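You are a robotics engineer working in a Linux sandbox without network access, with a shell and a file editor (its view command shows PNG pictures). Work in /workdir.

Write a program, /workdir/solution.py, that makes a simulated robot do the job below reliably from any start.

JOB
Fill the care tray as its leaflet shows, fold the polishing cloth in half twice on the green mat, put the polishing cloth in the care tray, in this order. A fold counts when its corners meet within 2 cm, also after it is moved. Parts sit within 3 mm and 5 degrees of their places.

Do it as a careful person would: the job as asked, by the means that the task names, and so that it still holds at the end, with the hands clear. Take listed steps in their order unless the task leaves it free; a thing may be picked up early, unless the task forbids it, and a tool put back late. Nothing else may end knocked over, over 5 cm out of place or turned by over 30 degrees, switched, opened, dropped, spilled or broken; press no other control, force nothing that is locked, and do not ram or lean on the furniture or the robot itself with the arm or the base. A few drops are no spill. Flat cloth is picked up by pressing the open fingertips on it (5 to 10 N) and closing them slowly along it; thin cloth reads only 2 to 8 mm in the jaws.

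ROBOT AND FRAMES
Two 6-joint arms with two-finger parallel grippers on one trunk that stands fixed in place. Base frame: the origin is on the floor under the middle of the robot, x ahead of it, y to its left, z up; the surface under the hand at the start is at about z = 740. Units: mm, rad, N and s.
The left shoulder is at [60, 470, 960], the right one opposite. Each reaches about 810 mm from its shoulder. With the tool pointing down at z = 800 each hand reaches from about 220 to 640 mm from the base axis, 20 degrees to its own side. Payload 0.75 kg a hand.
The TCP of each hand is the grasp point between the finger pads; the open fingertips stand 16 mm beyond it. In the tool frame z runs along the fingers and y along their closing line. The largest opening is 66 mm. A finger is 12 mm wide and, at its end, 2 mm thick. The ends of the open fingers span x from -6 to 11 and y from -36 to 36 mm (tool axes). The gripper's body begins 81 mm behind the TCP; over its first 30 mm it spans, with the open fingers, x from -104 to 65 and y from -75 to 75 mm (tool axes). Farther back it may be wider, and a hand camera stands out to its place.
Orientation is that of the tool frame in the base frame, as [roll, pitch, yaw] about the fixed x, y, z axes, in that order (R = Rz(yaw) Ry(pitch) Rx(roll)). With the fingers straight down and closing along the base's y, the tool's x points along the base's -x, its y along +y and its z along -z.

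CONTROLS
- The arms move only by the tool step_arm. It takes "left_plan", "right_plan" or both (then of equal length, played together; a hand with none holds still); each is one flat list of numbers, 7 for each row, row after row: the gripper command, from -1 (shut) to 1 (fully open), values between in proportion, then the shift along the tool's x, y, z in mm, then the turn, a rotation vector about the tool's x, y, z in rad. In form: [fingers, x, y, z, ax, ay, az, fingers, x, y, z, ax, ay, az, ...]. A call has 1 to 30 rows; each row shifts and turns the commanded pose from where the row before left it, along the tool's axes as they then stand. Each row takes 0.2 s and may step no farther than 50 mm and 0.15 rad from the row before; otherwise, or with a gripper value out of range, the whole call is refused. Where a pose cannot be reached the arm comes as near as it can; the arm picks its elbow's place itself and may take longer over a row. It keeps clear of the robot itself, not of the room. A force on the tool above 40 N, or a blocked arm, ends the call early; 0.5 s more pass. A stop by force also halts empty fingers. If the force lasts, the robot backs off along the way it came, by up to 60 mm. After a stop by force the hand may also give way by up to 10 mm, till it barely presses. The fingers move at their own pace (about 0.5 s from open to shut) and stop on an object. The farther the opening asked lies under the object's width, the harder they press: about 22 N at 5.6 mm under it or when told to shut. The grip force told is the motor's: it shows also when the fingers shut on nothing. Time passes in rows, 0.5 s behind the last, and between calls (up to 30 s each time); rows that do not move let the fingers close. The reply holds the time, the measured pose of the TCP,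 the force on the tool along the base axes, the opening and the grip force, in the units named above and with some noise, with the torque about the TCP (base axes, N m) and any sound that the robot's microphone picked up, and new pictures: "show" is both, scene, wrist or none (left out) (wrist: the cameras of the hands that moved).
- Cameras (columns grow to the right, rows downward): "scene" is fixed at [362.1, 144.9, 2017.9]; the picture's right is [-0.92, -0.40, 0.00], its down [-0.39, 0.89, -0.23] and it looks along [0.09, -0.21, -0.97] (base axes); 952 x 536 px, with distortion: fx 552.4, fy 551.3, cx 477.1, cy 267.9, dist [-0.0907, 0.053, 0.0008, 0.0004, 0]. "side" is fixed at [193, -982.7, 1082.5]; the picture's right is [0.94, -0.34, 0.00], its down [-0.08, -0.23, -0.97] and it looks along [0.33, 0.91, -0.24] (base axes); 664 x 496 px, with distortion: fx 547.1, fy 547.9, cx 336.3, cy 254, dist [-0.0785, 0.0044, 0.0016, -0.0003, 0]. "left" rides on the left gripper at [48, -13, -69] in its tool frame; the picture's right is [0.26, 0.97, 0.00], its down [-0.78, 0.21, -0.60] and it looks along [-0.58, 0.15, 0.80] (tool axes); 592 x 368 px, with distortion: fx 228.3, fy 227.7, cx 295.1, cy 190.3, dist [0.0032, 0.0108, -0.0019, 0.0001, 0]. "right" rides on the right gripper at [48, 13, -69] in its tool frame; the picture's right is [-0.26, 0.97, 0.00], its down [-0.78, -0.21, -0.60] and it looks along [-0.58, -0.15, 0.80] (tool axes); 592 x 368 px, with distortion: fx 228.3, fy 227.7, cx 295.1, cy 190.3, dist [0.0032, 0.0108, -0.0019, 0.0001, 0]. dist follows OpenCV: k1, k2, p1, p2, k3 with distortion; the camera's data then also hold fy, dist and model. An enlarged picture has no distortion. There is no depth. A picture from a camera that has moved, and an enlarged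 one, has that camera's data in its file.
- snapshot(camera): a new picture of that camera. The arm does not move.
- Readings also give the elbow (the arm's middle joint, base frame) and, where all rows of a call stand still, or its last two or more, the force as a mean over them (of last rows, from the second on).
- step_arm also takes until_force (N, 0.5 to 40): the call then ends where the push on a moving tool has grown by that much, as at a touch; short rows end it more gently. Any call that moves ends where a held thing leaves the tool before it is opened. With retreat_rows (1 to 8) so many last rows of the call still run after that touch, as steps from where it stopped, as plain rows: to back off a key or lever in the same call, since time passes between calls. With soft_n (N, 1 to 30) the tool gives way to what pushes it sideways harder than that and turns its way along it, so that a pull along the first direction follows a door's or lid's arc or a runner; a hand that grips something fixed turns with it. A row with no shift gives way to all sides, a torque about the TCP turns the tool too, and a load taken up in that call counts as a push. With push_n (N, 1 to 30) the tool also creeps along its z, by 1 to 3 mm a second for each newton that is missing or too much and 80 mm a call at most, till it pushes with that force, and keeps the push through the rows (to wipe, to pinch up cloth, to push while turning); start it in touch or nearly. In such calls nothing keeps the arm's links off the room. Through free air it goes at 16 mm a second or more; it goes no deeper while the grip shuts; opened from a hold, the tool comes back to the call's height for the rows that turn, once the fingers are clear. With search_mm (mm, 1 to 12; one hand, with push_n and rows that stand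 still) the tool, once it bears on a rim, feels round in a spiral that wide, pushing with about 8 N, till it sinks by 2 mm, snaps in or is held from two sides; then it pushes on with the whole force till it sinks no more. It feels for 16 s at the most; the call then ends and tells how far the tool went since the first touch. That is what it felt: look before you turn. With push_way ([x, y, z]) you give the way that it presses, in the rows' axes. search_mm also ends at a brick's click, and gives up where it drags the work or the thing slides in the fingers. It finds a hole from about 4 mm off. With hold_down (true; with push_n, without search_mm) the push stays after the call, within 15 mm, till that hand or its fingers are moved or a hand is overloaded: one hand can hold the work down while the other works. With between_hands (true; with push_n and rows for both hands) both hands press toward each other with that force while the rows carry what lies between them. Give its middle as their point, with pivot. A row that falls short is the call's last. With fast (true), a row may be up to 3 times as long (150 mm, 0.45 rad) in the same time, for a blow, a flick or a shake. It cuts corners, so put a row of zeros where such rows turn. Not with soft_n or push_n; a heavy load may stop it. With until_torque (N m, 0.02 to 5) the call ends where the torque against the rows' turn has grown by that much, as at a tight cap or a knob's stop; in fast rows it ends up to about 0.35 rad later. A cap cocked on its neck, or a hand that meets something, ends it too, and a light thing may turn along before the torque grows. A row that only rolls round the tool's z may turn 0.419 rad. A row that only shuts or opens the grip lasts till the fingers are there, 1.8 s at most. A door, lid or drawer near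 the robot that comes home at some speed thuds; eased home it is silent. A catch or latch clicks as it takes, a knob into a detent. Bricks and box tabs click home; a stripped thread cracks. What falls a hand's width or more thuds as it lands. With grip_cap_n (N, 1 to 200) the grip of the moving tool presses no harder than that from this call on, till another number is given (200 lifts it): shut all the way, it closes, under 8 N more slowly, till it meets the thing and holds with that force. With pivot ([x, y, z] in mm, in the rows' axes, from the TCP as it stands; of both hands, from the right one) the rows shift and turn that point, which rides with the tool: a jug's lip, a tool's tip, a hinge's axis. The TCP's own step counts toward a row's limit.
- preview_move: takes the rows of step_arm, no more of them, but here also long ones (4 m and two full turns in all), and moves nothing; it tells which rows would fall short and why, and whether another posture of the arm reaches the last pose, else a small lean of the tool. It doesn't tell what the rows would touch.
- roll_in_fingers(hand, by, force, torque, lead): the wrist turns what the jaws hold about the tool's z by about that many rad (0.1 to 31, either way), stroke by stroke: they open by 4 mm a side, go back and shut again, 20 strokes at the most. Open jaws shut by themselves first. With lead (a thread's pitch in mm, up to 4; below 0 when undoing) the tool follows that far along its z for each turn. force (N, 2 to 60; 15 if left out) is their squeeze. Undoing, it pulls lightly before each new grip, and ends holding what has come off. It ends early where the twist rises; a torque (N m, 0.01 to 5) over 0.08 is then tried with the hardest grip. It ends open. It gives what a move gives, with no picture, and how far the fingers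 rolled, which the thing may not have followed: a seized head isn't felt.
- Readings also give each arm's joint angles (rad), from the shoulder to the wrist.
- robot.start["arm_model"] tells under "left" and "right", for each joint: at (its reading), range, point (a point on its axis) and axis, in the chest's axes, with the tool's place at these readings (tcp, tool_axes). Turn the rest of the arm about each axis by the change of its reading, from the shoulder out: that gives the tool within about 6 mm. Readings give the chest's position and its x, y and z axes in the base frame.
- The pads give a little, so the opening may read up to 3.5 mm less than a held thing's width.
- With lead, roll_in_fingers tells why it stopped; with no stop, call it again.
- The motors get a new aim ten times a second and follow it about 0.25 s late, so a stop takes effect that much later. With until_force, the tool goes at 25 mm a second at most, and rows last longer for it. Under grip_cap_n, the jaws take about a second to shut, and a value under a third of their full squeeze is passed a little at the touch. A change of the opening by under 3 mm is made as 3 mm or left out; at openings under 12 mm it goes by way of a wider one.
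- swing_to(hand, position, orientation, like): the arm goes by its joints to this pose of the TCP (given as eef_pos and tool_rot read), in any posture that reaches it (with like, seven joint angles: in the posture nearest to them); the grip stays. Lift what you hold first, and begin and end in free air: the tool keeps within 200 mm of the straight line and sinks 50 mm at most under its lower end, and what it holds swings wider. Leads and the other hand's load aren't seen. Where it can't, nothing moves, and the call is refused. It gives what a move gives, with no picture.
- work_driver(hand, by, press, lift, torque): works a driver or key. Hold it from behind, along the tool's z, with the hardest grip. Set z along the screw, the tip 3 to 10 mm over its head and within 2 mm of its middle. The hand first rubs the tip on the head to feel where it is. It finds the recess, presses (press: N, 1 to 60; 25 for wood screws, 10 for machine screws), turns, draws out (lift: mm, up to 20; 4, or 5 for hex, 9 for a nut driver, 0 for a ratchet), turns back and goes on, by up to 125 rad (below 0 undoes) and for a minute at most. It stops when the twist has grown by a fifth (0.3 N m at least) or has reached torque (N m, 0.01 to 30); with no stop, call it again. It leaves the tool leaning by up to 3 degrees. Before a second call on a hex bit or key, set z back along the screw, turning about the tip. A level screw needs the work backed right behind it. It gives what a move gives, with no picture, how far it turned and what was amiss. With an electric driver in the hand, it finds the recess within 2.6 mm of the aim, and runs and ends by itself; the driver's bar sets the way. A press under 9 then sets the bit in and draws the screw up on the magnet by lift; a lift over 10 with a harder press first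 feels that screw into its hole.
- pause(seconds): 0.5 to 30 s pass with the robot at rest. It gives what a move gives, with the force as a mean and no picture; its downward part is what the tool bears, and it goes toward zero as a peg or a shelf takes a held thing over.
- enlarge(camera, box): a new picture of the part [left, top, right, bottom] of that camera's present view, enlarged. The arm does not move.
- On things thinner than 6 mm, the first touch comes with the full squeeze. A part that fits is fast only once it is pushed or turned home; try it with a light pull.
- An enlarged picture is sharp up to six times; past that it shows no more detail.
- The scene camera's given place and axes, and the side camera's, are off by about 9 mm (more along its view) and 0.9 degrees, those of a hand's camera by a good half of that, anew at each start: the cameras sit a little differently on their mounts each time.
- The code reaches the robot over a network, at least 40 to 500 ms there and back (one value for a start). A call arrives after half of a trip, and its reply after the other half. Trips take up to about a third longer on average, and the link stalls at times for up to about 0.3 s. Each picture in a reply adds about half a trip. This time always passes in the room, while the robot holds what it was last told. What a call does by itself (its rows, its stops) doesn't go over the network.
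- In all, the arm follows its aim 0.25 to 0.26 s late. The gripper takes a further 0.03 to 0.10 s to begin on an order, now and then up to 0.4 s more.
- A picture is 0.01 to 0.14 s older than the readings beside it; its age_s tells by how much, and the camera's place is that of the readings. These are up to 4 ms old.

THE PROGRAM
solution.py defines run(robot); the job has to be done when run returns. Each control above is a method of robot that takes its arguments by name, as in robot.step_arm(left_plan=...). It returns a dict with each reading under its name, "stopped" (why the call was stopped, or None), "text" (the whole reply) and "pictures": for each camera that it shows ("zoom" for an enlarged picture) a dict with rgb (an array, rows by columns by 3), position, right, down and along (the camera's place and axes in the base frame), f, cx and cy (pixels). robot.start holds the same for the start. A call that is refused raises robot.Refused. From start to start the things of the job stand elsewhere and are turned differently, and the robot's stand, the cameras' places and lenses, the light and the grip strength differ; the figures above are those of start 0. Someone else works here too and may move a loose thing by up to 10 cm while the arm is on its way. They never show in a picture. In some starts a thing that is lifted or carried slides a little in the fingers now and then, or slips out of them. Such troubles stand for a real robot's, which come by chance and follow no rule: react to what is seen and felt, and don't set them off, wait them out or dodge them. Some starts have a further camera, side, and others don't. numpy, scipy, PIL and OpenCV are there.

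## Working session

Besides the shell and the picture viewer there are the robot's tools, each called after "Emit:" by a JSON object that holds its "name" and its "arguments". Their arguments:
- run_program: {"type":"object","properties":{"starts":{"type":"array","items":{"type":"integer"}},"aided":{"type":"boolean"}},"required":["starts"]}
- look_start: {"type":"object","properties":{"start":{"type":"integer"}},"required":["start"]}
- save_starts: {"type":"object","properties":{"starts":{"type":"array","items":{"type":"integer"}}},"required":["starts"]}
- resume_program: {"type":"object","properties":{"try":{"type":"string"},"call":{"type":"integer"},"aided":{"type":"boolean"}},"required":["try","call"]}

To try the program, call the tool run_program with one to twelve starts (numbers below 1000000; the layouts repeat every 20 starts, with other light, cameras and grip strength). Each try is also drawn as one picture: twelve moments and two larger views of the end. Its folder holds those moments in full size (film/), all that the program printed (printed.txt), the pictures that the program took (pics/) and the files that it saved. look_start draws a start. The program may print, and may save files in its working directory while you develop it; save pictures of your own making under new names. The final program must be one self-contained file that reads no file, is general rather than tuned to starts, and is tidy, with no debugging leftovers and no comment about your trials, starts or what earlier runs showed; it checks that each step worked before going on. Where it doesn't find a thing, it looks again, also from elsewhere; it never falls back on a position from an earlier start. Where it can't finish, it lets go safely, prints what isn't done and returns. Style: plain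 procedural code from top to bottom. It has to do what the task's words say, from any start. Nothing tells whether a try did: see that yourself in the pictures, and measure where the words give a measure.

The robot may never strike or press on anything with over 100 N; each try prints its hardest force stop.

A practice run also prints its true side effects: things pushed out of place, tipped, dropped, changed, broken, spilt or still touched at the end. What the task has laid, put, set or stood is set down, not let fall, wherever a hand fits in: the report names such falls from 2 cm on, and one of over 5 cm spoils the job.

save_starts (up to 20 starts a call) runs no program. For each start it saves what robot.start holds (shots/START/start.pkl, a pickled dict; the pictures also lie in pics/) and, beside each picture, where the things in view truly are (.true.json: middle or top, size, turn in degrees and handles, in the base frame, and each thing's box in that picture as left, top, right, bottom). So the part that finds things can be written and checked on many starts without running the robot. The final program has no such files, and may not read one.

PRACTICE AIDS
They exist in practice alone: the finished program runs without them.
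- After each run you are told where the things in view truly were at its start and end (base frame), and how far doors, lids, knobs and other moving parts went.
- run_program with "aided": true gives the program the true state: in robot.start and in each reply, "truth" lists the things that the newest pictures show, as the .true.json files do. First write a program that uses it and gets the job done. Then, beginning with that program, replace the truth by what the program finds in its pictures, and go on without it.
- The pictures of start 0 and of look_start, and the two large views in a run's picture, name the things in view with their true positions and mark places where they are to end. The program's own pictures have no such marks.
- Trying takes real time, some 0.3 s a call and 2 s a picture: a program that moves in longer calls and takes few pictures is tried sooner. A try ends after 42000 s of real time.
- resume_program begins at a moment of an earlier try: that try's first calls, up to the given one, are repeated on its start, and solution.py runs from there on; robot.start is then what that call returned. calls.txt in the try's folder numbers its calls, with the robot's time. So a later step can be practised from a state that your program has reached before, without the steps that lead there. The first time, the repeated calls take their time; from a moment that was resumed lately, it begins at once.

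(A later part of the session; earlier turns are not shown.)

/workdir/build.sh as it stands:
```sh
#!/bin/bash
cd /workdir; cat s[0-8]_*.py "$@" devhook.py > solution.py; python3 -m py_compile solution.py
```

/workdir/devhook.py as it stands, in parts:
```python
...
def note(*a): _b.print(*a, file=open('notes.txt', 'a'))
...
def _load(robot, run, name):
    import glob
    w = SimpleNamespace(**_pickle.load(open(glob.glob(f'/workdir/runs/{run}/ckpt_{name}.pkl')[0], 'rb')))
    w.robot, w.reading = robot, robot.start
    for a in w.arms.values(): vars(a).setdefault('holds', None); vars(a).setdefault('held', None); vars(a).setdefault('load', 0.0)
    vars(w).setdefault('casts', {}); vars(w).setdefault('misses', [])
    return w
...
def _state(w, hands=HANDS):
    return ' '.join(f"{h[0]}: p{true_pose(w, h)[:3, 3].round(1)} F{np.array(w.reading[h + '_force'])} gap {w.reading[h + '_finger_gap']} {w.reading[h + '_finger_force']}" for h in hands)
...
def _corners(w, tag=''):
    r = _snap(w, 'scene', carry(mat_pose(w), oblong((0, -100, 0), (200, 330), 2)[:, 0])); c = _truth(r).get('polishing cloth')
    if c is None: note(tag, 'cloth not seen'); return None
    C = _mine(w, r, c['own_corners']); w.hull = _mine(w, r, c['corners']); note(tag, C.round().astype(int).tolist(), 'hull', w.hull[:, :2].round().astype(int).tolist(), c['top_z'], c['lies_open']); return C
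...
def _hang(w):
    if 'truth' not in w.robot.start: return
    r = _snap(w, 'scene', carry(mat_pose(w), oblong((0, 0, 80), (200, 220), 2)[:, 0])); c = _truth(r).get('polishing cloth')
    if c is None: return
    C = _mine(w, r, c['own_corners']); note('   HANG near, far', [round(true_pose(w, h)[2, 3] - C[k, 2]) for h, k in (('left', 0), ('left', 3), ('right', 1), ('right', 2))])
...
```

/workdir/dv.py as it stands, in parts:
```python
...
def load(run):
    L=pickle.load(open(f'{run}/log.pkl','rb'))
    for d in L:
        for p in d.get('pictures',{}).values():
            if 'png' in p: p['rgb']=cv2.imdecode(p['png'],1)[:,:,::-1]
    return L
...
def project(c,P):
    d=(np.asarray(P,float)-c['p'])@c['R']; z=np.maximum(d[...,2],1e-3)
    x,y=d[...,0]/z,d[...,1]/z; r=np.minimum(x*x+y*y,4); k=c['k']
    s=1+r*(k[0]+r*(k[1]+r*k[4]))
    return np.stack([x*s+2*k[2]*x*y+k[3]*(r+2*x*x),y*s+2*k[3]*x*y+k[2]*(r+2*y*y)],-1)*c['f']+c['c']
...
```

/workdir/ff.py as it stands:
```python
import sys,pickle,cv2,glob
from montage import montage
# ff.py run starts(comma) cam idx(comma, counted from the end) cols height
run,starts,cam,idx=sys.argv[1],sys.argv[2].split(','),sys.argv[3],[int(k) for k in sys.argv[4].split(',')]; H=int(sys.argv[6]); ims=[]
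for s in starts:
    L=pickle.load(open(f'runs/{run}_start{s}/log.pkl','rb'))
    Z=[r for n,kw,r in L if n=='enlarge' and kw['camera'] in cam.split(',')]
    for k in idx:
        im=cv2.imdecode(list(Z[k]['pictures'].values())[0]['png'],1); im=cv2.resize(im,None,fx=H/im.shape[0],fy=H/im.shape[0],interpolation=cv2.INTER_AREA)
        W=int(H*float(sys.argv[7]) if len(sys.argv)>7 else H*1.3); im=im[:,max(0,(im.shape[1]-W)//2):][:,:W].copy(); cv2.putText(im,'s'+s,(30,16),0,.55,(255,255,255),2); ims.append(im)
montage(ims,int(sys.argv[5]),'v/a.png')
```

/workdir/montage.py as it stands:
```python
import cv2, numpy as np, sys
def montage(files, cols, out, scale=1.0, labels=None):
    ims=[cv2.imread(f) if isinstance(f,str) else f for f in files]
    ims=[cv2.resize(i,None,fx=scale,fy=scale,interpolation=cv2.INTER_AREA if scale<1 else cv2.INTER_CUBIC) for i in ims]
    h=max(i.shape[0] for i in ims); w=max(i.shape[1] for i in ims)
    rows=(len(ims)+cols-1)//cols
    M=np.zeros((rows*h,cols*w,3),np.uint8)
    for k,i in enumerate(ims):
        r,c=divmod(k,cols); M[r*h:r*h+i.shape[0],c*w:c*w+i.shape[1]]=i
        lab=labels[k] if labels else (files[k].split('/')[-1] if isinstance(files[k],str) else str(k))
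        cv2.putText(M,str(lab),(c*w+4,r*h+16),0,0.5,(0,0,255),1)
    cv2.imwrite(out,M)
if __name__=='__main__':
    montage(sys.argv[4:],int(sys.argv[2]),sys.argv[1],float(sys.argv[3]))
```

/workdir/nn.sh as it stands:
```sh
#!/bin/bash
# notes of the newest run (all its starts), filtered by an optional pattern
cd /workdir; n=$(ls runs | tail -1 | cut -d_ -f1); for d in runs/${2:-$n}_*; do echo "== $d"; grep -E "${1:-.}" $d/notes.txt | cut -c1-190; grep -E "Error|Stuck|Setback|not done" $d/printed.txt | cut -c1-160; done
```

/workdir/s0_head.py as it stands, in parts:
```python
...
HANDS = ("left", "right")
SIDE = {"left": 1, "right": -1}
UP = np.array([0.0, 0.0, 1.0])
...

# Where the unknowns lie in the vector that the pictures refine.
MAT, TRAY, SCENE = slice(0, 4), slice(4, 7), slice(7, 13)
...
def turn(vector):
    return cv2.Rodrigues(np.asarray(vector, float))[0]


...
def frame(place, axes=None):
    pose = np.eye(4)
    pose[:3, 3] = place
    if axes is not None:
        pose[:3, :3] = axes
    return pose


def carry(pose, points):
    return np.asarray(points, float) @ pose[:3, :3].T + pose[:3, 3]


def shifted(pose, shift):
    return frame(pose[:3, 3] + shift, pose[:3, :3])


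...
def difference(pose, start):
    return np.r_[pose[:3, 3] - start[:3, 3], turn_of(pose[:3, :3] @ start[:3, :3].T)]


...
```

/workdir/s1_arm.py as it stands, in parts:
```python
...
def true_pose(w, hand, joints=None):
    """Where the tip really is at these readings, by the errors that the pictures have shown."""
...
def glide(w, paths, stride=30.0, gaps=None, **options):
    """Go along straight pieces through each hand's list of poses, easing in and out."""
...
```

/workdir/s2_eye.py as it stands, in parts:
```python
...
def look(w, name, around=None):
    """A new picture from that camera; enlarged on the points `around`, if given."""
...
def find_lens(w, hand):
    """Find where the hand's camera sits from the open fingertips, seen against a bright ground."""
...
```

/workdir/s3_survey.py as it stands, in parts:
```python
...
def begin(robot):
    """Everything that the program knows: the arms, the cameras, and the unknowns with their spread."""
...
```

```bash
cd /workdir && cat > rr.sh <<'EOF'
#!/bin/bash
# compact cloth summary of a run
cd /workdir; ./nn.sh 'FOLD1 g|fold 2:|jog|swept|lifted|FOLD2|BAY|!! .*force|failed|SETBACK' $1 | sed -E 's/ top [0-9.]+//; s/from FR: //; s/ length [0-9]+//; s/\] \[[-0-9. ]+\] -?[0-9.]+$/]/; s/(FOLD1 gaps [0-9]+ [0-9]+).*/\1/; s/, /,/g; s/  +/ /g; s/== runs\//\n/' | tr '\n' ' ' | sed -E 's/ +([0-9]{3}_start)/\n\1/g; s/ (FOLD2|BAY)/\n      \1/g'; echo
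EOF
chmod +x rr.sh; ./rr.sh
```

```text
076_start120 FOLD1 gaps 4 2 fold 2: right lean 24 tilt 0 pull 0  jog 1.1 [-1. 37.4]  swept [25.7 39.7]  lifted 4.6 28
      FOLD2 worst 17 NR [1,0,-2] NL [-5,3,14] FL [-2,-3,4]  jog 3.2 [ 2.2 39.8]  swept [17. 30.9]  lifted 4.2 8
      BAY worst 12 NR [-1,1,-2] NL [4,-7,5] FL [4,-9,1]
076_start121 FOLD1 gaps 2 2 fold 2: left lean 0 tilt 36 pull 30  jog 1.5 [-3.7 35.3]  swept [28.6 42.1]  lifted 2.7 27 FOLD1 gaps 10 7
      FOLD2 worst 27 NR [-2,-7,-1] NL [-10,-4,16] FL [-5,-26,1]  jog 3.3 [ 0.6 37.3]  swept [20.8 32.6]  lifted 4.9 26
      BAY worst 28 NR [-5,-3,-2] NL [2,-12,5] FL [1,-28,1]
076_start122 FOLD1 gaps 1 2 fold 2: left lean 0 tilt 12 pull 60  jog 1.7 [ 6. 43.3]  swept [21.7 35.5]  lifted 4.7 27 FOLD1 gaps 2 2
      FOLD2 worst 15 NR [-1,0,-2] NL [-8,4,11] FL [-7,-1,5]  jog 3.1 [ 0. 38.1]  swept [26.8 39.1]  lifted 3.6 27
      BAY worst 8 NR [-3,0,-2] NL [-3,-4,5] FL [-3,-6,2]
076_start123 FOLD1 gaps 2 4 fold 2: left lean 0 tilt 6 pull 30  jog 1.5 [ 4.5 42.6]  swept [27.4 40.7]  lifted 4.0 34 FOLD1 gaps 3 5
      FOLD2 worst 16 NR [-1,-4,-1] NL [-2,6,9] FL [-5,-10,7]  jog 1.8 [-0.5 38.2]  swept [26.3 38.8]  lifted 3.6 33
      BAY worst 15 NR [-3,1,-2] NL [5,6,5] FL [-2,-7,3]
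076_start125 FOLD1 gaps 23 5 fold 2: left lean 0 tilt 12 pull 60  jog 1.7 [ 0.2 39. ]  swept [27.1 41.6]  lifted 4.1 23 FOLD1 gaps 23 4
      FOLD2 worst 46 NR [-1,3,-2] NL [-37,16,23] FL [-9,-5,6]  jog 2.9 [ 0.3 38.8]  swept [25.4 39.6]  lifted 4.0 23
      BAY worst 29 NR [-1,7,-2] NL [-23,8,16] FL [-4,0,4]
076_start126 FOLD1 gaps 5 5 fold 2: left lean 0 tilt 24 pull 30  jog 1.5 [-2.4 36.1]  swept [22.1 35.4]  lifted 3.7 24 FOLD1 gaps 15 3
      FOLD2 worst 23 NR [2,-1,-2] NL [-15,-2,13] FL [-7,-9,3]  jog 2.7 [-2. 36.7]  swept [28.3 42.5]  lifted 3.7 24
      BAY worst 14 NR [1,2,-2] NL [-5,-6,6] FL [-3,-11,2]
076_start127 FOLD1 gaps 2 2 fold 2: left lean 0 tilt 18 pull 0  jog 1.6 [ 0.4 38.6]  swept [21.7 35.4]  lifted 7.3 14
      FOLD2 worst 22 NR [-1,-3,-2] NL [-21,2,5] FL [-14,-13,5]  jog 2.8 [ 2.1 39.8]  swept [16. 30.7]  lifted 3.7 33
      BAY worst 22 NR [-15,-16,0] NL [-9,-9,7] FL [-11,-17,2]
076_start129 FOLD1 gaps 2 2 fold 2: left lean 0 tilt 18 pull 60  jog 1.7 [ 1.5 40.1]  swept [21.5 35. ]  lifted 4.2 33 FOLD1 gaps 1 2
      FOLD2 worst 14 NR [0,-1,-2] NL [-8,-8,7] FL [-7,-12,2]  jog 2.4 [-1.2 37.5]  swept [25.4 37.4]  lifted 3.5 33
      BAY worst 11 NR [-1,2,-2] NL [-5,-5,3] FL [-5,-8,1]
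076_start130 FOLD1 gaps 2 2 fold 2: left lean 0 tilt 0 pull 60  jog 1.3 [-0.3 38. ]  swept [22.8 35.7]  lifted 4.3 33 FOLD1 gaps 3 3
      FOLD2 worst 19 NR [-1,-3,-1] NL [-15,3,11] FL [-14,-3,4]  jog 2.4 [-3.4 35.7]  swept [28. 41.6]  lifted 6.5 12
      BAY worst 17 NR [-4,-2,-1] NL [-12,2,12] FL [-12,-2,8]
076_start133 FOLD1 gaps 3 2 fold 2: left lean 0 tilt 18 pull 90  jog 1.6 [-1.9 36.7]  swept [19.6 32.3]  lifted 4.6 31 FOLD1 gaps 1 2
      FOLD2 worst 9 NR [-1,-2,-1] NL [-5,-2,7] FL [-2,-7,4]  jog 2.3 [-0.9 37.3]  swept [23.2 35.8]  lifted 3.7 31
      BAY worst 9 NR [-2,3,-2] NL [3,1,4] FL [4,-2,2]
076_start136 FOLD1 gaps 2 2 fold 2: left lean 0 tilt 12 pull 60  jog 1.9 [ 0.9 38.7]  swept [27.8 41.5]  lifted 4.7 29 FOLD1 gaps 31 4
      FOLD2 worst 21 NR [-1,-3,-2] NL [-6,9,15] FL [-10,-5,2]  jog 2.9 [ 2.2 40.6]  swept [24.2 36.2]  lifted 3.6 29
      BAY worst 16 NR [-1,3,-2] NL [2,9,12] FL [-2,0,2]
076_start138  raise Stuck(f"the {hand} fingertips could not be made out") <run_path>.Stuck: the right fingertips could not be made out grep: runs/076_start138/notes.txt: No such file or directory
```

```bash
cd /workdir
grep -E "land|shut|weak|hang|HANG|FOLD1" runs/076_start125/notes.txt | head -14; python3 d25.py 076_start125 076_start127 072_start5; python3 - <<'EOF'
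import pickle,cv2,numpy as np
from montage import montage
ims=[]
for s,idx in (('125',(1,2,3)),('126',(-4,)),('127',(-4,-2)),('130',(-4,)),('136',(-4,)),('121',(-4,))):
    L=pickle.load(open(f'runs/076_start{s}/log.pkl','rb')); Z=[r for n,kw,r in L if n=='enlarge' and kw['camera']=='scene']
    for k in idx:
        im=cv2.imdecode(list(Z[k]['pictures'].values())[0]['png'],1); H=360; im=cv2.resize(im,None,fx=H/im.shape[0],fy=H/im.shape[0],interpolation=cv2.INTER_AREA); W=440; im=im[:,(im.shape[1]-W)//2:][:,:W].copy(); cv2.putText(im,'s'+s,(30,16),0,.55,(255,255,255),2); ims.append(im)
montage(ims,3,'v/a.png')
EOF
```

```text
   land left [-2.3  2.5]
   land left [ 1.1 -0.2]
   shut 2.3 23
   land right [-2.3 -1.9]
   shut 2.1 23
   hang 245.0 [2.3, 23.1, 2.1, 22.5]
   HANG near, far [117, 133, 134, 132]
FOLD1 gaps 23 5 [-22, 6, 0] [1, 5, -2] top 768.0
   land left [-0.3 -1.5]
   weak 7.2 5.5
   shut 6.7 14
FOLD1 gaps 23 4 [-18, -14, 0] [0, 3, -2] top 768.0
carry: lean 0.0 overhang -4.0
   land right [-1.8  1.4]
076_start125 l lean 17 [[21, -1], [22, -3], [22, -2]] 2.3 | r lean 17 [[24, 2], [25, -3], [26, -2]] 2.1 245.0 [117, 133, 134, 132]
076_start127 l lean 17 [[24, 2], [25, 0], [23, 2]] 2.2 | r lean 17 [[23, 2], [25, 2], [24, 2]] 1.9 242.8 [133, 131, 134, 132]
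072_start5 l lean 17 [[24, 1], [28, 0], [26, 0]] 2.1 | r lean 17 [[23, 0], [25, -1], [26, 0]] 2.1 244.3 [134, 131, 135, 132]
```

View /workdir/v/a.png

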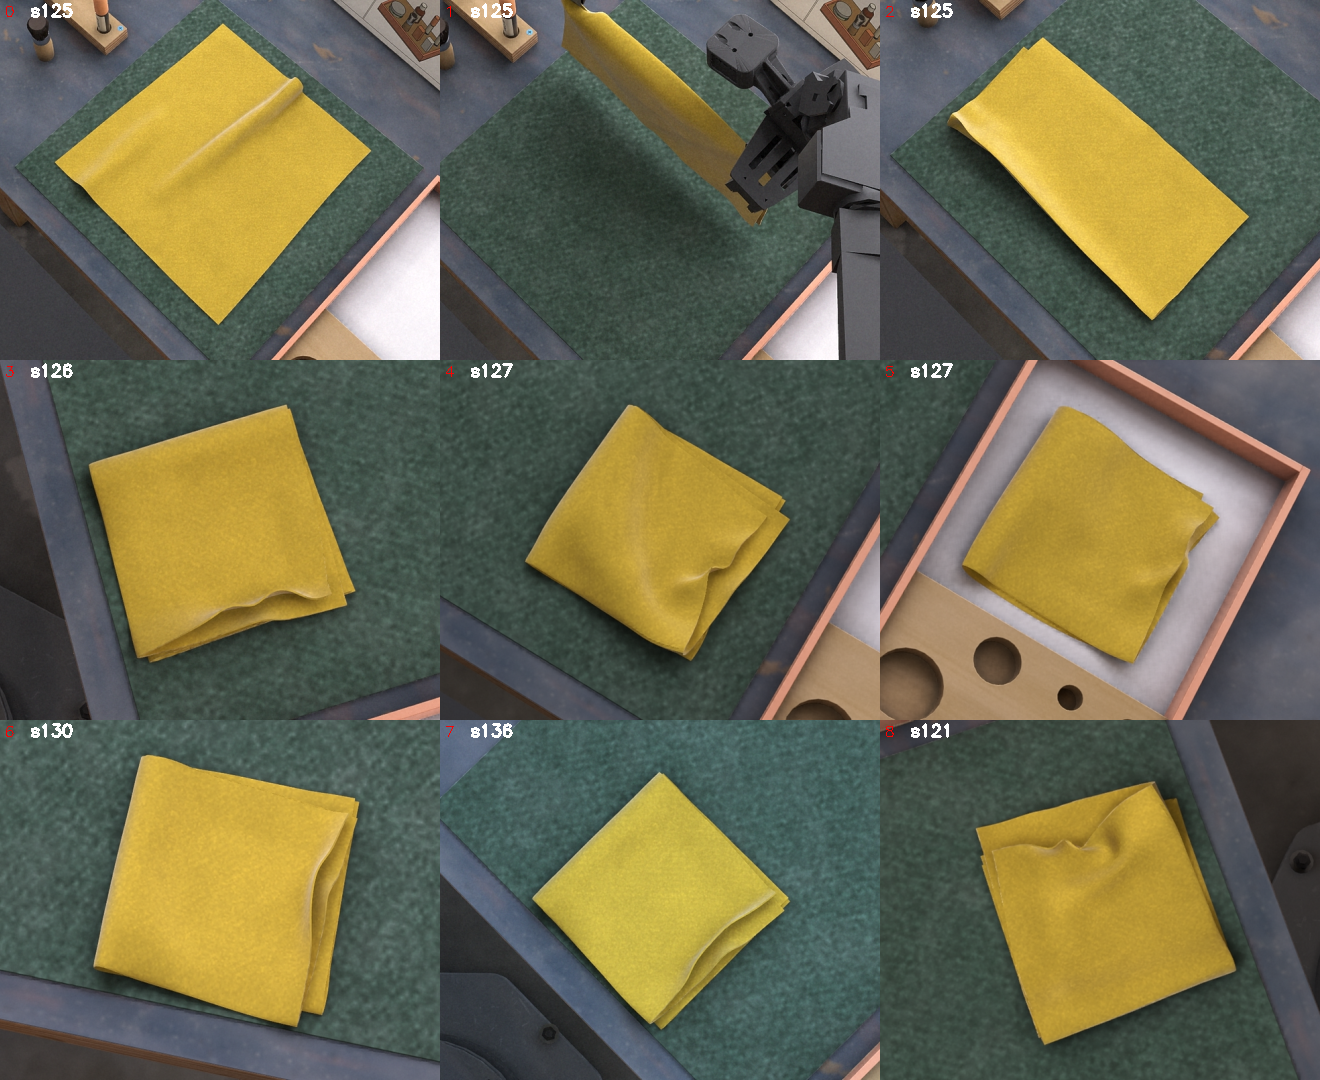

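```bash
cd /workdir && sed -n 48,68p runs/076_start125/calls.txt | cut -c1-110; cat > q14.py <<'EOF'
def run(robot):
    w = _load(robot, '076_start125', 'survey')
    for hand in HANDS: w.arms[hand].gap = 0.0
    for hand in HANDS:
        look(w, hand, carry(true_pose(w, hand), [(x, y, z) for x in (-40, 60) for y in (-70, 70) for z in (-15, 0)]))
    _corners(w, 'pinched'); note(_state(w))
    for up in (30, 40, 70):
        glide(w, {hand: [shifted(true_pose(w, hand), UP * up)] for hand in HANDS}, 15)
        for hand in HANDS:
            look(w, hand, carry(true_pose(w, hand), [(x, y, z) for x in (-40, 60) for y in (-70, 70) for z in (-15, 0)]))
        _corners(w, 'up'); note(_state(w))
EOF
./build.sh q14.py; grep -n "def find_lens" -A42 s2_eye.py; grep -n "def see_tips\|def fingertip_" s2_eye.py
```

```text
48 112.1 s step_arm
49 112.5 s snapshot
50 116.9 s step_arm
51 117.3 s snapshot
52 118.0 s enlarge
53 124.8 s step_arm
54 126.8 s step_arm
55 128.9 s step_arm
56 131.6 s step_arm
57 133.9 s step_arm
58 135.9 s step_arm
59 140.7 s step_arm
60 143.6 s step_arm
61 148.7 s step_arm
62 150.6 s step_arm
63 152.7 s step_arm
64 156.4 s step_arm
65 158.7 s step_arm
66 162.5 s step_arm
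67 162.9 s enlarge
68 168.3 s step_arm
259:def find_lens(w, hand):
260-    """Find where the hand's camera sits from the open fingertips, seen against a bright ground."""
261-    arm, outline = w.arms[hand], []
262-    for side in (1, -1):
263-        y = w.reading[hand + "_finger_gap"] / 2
264-        outline += [straight((5, y * side, 0), (-5, y * side, 0), (0, 0.3 * side, -1), 14),
265-                    straight((5, (y + 1.8) * side, 0), (7.6, (y + 7.6) * side, -13), (-1, 0, 0), 14),
266-                    straight((-5, y * side, 0), (-9.8, (y + 1.4) * side, -13), (0, side, 0), 14)]
267-    outline, told = np.vstack(outline), arm.lens
268-    view = look(w, hand, carry(true_pose(w, hand), [(x, y, 0) for x in (-22, 22) for y in (-50, 50)]))
269-    view.hidden[:] = False
270-    view.pose = told
271-    shade = np.exp(view.log[..., 0]) / -255
272-    shifts = np.mgrid[-12:13:1.5, -12:13:1.5, -12:13:1.5].reshape(3, -1).T
273-    inward = unit(np.cross(outline[:, 0] - told[:3, 3], outline[:, 1]))
274-    inward *= 1.2 * np.sign((inward * outline[:, 2]).sum(1))[:, None]
275-    contrast = np.nan_to_num(sample(shade, project(view, outline[:, 0] + inward - shifts[:, None]))
276-                             - sample(shade, project(view, outline[:, 0] - inward - shifts[:, None])))
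277-    view.pose = shifted(told, shifts[np.minimum(contrast, 0.3).sum(1).argmax()])
278-    stiffness = np.diag(1 / np.r_[[5.0] * 3, np.radians([0.35] * 3)] ** 2)
279-    for width in reaches(9):
280-        pixels, normals, found, _ = find_edges(view, shade, outline, width, 0.08)
281-        points, pixels, normals = outline[found, 0], pixels[found], normals[found]
282-        for scale in (width, width / 2):
283-            misses = ((pixels - project(view, points)) * normals).sum(1)
284-            slopes = -twist_slopes(edge_slopes(view, points, normals), points, view.pose[:3, 3])
285-            view.pose = nudged(view.pose, robust_step(slopes, misses, scale, stiffness, difference(view.pose, told))[0])
286-    if (np.abs(misses) < 1).sum() < 0.7 * len(outline):
287-        return False
288-    arm.lens = view.pose
289-    return True
290-
291-
```

Emit:
{"name": "resume_program", "arguments": {"try": "076_start125", "call": 65, "aided": true}}

```text
start 125: the program ran to its end; ended at 172 s after 15 calls; force stops 0; side effects: ck cloth is still touched; picture: runs/077_start125/film.png
truly, at the start (base frame, mm): polish tin middle [612.0, 318.0, 758.0], turned -7.0 degrees; oil bottle middle [294.0, 393.0, 784.0], turned -30.0 degrees; wax brush middle [376.0, 254.0, 781.0], turned -67.0 degrees; beech touch up pen middle [450.0, 220.0, 792.0], turned -90.0 degrees; white touch up pen middle [450.0, 300.0, 792.0], turned -90.0 degrees; beech filler stick middle [528.0, 281.0, 770.0], turned -44.0 degrees; white filler stick middle [427.0, 367.0, 770.0], turned -178.0 degrees; polishing cloth middle [425.0, -5.0, 744.0], its own corners [[283.0, 133.0, 743.0], [280.0, -144.0, 743.0], [566.0, -134.0, 743.0], [571.0, 121.0, 743.0]],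 93% lying open; green mat top [420.0, -15.0, 742.0], turned -90.0 degrees; care tray top [476.0, -320.0, 744.0], turned -90.0 degrees; care tray middle [420.0, -320.0, 755.0], turned -90.0 degrees
truly, at the end (base frame, mm): polish tin middle [612.0, 318.0, 758.0], turned -7.0 degrees; oil bottle middle [294.0, 393.0, 784.0], turned -30.0 degrees; wax brush middle [376.0, 254.0, 781.0], turned -67.0 degrees; beech touch up pen middle [450.0, 220.0, 792.0], turned -90.0 degrees; white touch up pen middle [450.0, 300.0, 792.0], turned -90.0 degrees; beech filler stick middle [528.0, 281.0, 770.0], turned -44.0 degrees; white filler stick middle [427.0, 367.0, 770.0], turned -178.0 degrees; polishing cloth middle [423.0, -5.0, 813.0], its own corners [[387.0, 145.0, 775.0], [417.0, -139.0, 744.0], [420.0, -145.0, 747.0], [451.0, 138.0, 755.0]], 20% lying open; green mat top [420.0, -15.0, 742.0], turned -90.0 degrees; care tray top [476.0, -320.0, 744.0], turned -90.0 degrees; care tray middle [420.0, -320.0, 755.0], turned -90.0 degrees; care kit leaflet middle [790.0, -115.0, 873.0], turned -93.0 degrees
cpu 0.6
```

```bash
cd /workdir && ./nn.sh | cut -c1-100; python3 - <<'EOF'
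import pickle,cv2,numpy as np,glob
from montage import montage
ims=[]
def add(r,H=280,W=440):
    im=cv2.imdecode(list(r['pictures'].values())[0]['png'],1); im=cv2.resize(im,None,fx=H/im.shape[0],fy=H/im.shape[0],interpolation=cv2.INTER_AREA); ims.append(im[:,max(0,(im.shape[1]-W)//2):][:,:W].copy())
L=pickle.load(open(sorted(glob.glob('runs/*/log.pkl'))[-1],'rb'))
for cam in ('left','right'):
    for n,kw,r in L:
        if n=='enlarge' and kw['camera']==cam: add(r)
L=pickle.load(open('runs/076_start138/log.pkl','rb'))
for r in [r for n,kw,r in L if n=='enlarge' and kw['camera']=='right'][:3]+[r for n,kw,r in L if n=='enlarge' and kw['camera']=='left'][:1]: add(r)
montage(ims,4,'v/a.png')
EOF
```

```text
== runs/077_start125
pinched [[302, 146, 743], [295, -143, 743], [548, -148, 743], [552, 139, 743]] hull [[302, 146], [29
l: p[426.7 106.  746.6] F[-0.4 -0.9  1.4] gap 2.3 22.7 r: p[ 423.2 -110.5  745.8] F[-0.2 -0.1  4.3] 
up [[305, 146, 744], [295, -143, 743], [543, -149, 743], [551, 138, 743]] hull [[295, -143], [543, -
l: p[426.1 106.9 769.9] F[ 0.6 -0.1 -1.5] gap 2.2 23.1 r: p[ 421.  -113.   766.3] F[ 2.6  0.8 -1.2] 
up [[324, 148, 749], [314, -141, 743], [525, -149, 743], [532, 140, 743]] hull [[314, -141], [525, -
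l: p[427.7 104.  811.3] F[ 0.6 -1.  -2.8] gap 2.2 23.3 r: p[ 421.5 -112.2  807. ] F[ 0.2  1.1 -2.2] 
up [[386, 147, 775], [420, -135, 744], [424, -143, 747], [452, 141, 755]] hull [[386, 147], [424, -1
l: p[427.  104.5 882.3] F[ 0.5 -0.6 -2.4] gap 2.2 23.4 r: p[ 421.5 -112.3  877.5] F[ 0.6  1.1 -2.6] 
```

View /workdir/v/a.png

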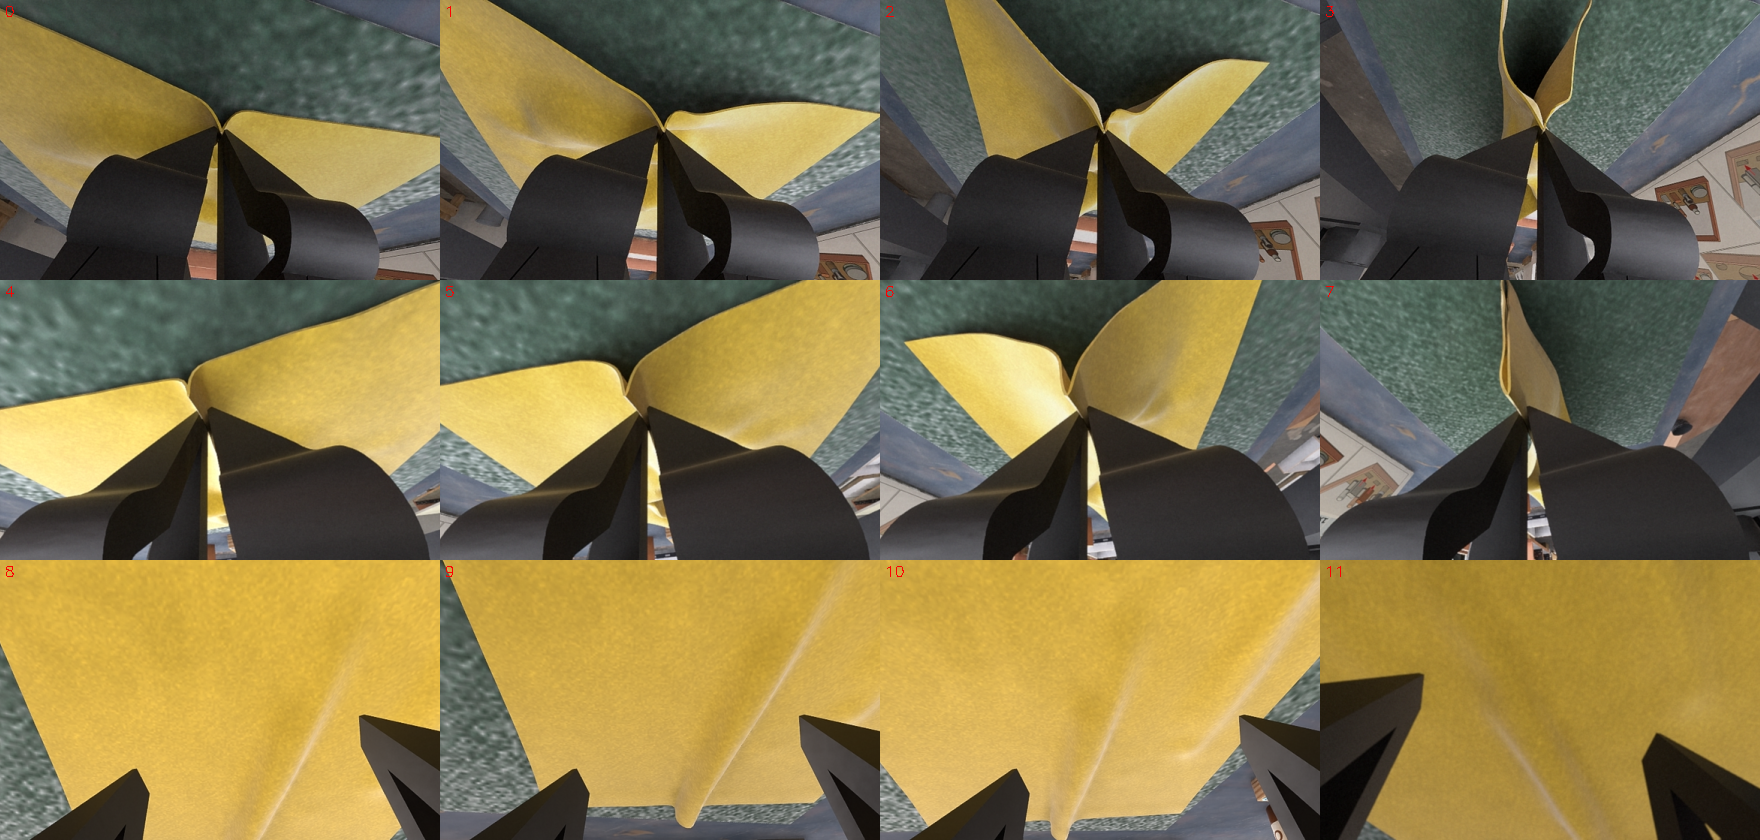

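```bash
cd /workdir; cat > q14.py <<'EOF'
def run(robot):
    w = _load(robot, '076_start125', 'survey')
    for hand in HANDS: w.arms[hand].gap = 0.0
    def show(tag):
        for hand in HANDS:
            look(w, hand, carry(true_pose(w, hand), [(x, y, z) for x in (-40, 60) for y in (-70, 70) for z in (-15, 0)]))
        note(tag, np.linalg.norm((true_pose(w, 'left') - true_pose(w, 'right'))[:3, 3]).round(1), [w.reading[h + '_finger_gap'] for h in HANDS]); _hang(w)
    P = {hand: shifted(true_pose(w, hand), UP * 153 + [0, SIDE[hand] * 16, 0]) for hand in HANDS}
    def go(lean, spread): glide(w, {hand: [shifted(P[hand], [0, SIDE[hand] * spread, 0]) @ frame(0, turn([0, -np.radians(lean), 0]))] for hand in HANDS}, 15)
    glide(w, {hand: [shifted(true_pose(w, hand), UP * 90), P[hand]] for hand in HANDS}, 15); show('hang')
    go(12, 0); show('lean 12')
    go(24, 0); show('lean 24')
    go(0, 0); show('back')
    go(0, 6); show('spread')
    go(0, 0); show('back')
EOF
./build.sh q14.py; cat > d26.py <<'EOF'
import pickle,glob,sys,numpy as np,cv2
from montage import montage
np.set_printoptions(precision=2,suppress=True,linewidth=200)
src=''.join(open(f).read() for f in sorted(glob.glob('s[0-8]_*.py'))).replace("    if (np.abs(misses) < 1).sum() < 0.7 * len(outline):","    dbg(view, outline, misses, told, shifts[np.minimum(contrast, 0.3).sum(1).argmax()])\n    if (np.abs(misses) < 1).sum() < 0.7 * len(outline):"); exec(src)
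note=lambda *a:None
def unpack(r):
    r=dict(r); r['pictures']={c:dict(p,rgb=cv2.imdecode(p['png'],1)[:,:,::-1]) for c,p in r['pictures'].items()}; return r
ims=[]
def dbg(view,outline,misses,told,first):
    print('  ',len(outline),len(misses),(np.abs(misses)<1).sum(),first,difference(view.pose,told)*[1,1,1,57,57,57])
    im=view.rgb[:,:,::-1].copy()
    for p in project(view,outline[:,0]): cv2.circle(im,tuple(int(v) for v in p),1,(0,0,255),-1)
    ims.append(im)
for d in sorted(glob.glob(f'runs/{sys.argv[1]}*/log.pkl')):
    L=pickle.load(open(d,'rb')); w=begin(SimpleNamespace(start=unpack(L[0][2]))); print(d)
    for hand in HANDS:
        k=next((i for i,(n,kw,r) in enumerate(L) if n=='enlarge' and kw['camera']==hand),None)
        if k is None: continue
        w.robot=SimpleNamespace(enlarge=lambda **kw:unpack(L[k][2])); w.reading=L[k-1][2]
        find_lens(w,hand)
montage(ims[-2:],2,'v/b.png')
EOF
python3 d26.py 076_start13
```

```text
runs/076_start130/log.pkl
   84 79 79 [3.  7.5 1.5] [ 1.96  6.9   3.88  0.   -0.02 -0.51]
   84 84 84 [-1.5 -4.5 -1.5] [-0.23 -3.71 -2.08  0.11 -0.26  0.09]
runs/076_start133/log.pkl
   84 84 84 [-1.5 -1.5 -9. ] [-1.14 -1.08 -7.34 -0.22 -0.34  0.23]
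   84 84 84 [ 0.  -6.  -1.5] [-0.48 -5.24 -0.84  0.16  0.05  0.17]
runs/076_start136/log.pkl
   84 84 84 [-10.5   3.    4.5] [-9.12  2.74  2.86  0.02 -0.14 -0.02]
   84 84 84 [ 6.   0.  -7.5] [  7.61   0.34 -10.65  -0.21  -0.03   0.43]
runs/076_start138/log.pkl
   84 84 84 [  3.   -3.  -10.5] [  3.62  -3.24 -11.55   0.02  -0.04  -0.19]
   84 48 47 [12.  -4.5 -1.5] [12.8  -4.21 -3.95  0.15  0.04 -0.08]
```

Emit:
{"name": "resume_program", "arguments": {"try": "076_start125", "call": 65, "aided": true}}

```text
start 125: the program ran to its end; ended at 182 s after 24 calls; force stops 0; side effects: ck cloth is still touched; picture: runs/078_start125/film.png
truly, at the start (base frame, mm): polish tin middle [612.0, 318.0, 758.0], turned -7.0 degrees; oil bottle middle [294.0, 393.0, 784.0], turned -30.0 degrees; wax brush middle [376.0, 254.0, 781.0], turned -67.0 degrees; beech touch up pen middle [450.0, 220.0, 792.0], turned -90.0 degrees; white touch up pen middle [450.0, 300.0, 792.0], turned -90.0 degrees; beech filler stick middle [528.0, 281.0, 770.0], turned -44.0 degrees; white filler stick middle [427.0, 367.0, 770.0], turned -178.0 degrees; polishing cloth middle [425.0, -5.0, 744.0], its own corners [[283.0, 133.0, 743.0], [280.0, -144.0, 743.0], [566.0, -134.0, 743.0], [571.0, 121.0, 743.0]], 93% lying open; green mat top [420.0, -15.0, 742.0], turned -90.0 degrees; care tray top [476.0, -320.0, 744.0], turned -90.0 degrees; care tray middle [420.0, -320.0, 755.0], turned -90.0 degrees
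truly, at the end (base frame, mm): polish tin middle [612.0, 318.0, 758.0], turned -7.0 degrees; oil bottle middle [294.0, 393.0, 784.0], turned -30.0 degrees; wax brush middle [376.0, 254.0, 781.0], turned -67.0 degrees; beech touch up pen middle [450.0, 220.0, 792.0], turned -90.0 degrees; white touch up pen middle [450.0, 300.0, 792.0], turned -90.0 degrees; beech filler stick middle [528.0, 281.0, 770.0], turned -44.0 degrees; white filler stick middle [427.0, 367.0, 770.0], turned -178.0 degrees; polishing cloth middle [420.0, -6.0, 837.0], its own corners [[425.0, 143.0, 783.0], [411.0, -144.0, 765.0], [423.0, -148.0, 766.0], [427.0, 137.0, 768.0]], 9% lying open; green mat top [420.0, -15.0, 742.0], turned -90.0 degrees; care tray top [476.0, -320.0, 744.0], turned -90.0 degrees; care tray middle [420.0, -320.0, 755.0], turned -90.0 degrees; care kit leaflet middle [790.0, -115.0, 873.0], turned -93.0 degrees
cpu 1.1
```

```bash
cd /workdir && ./nn.sh | cut -c1-100; python3 ff.py 078 125 left,right 0,2,4,6,8,10,1,3,5,7,9,11 6 200 1.3
```

```text
== runs/078_start125
hang 243.5 [2.3, 2.1]
   HANG near, far [116, 132, 134, 132]
lean 12 246.4 [2.2, 2.1]
   HANG near, far [120, 133, 132, 128]
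lean 24 247.1 [2.2, 2.0]
   HANG near, far [124, 132, 128, 125]
back 247.1 [2.2, 2.1]
   HANG near, far [117, 133, 134, 132]
spread 250.3 [2.2, 2.0]
   HANG near, far [117, 133, 132, 131]
back 249.0 [2.2, 2.0]
   HANG near, far [117, 132, 134, 133]
```

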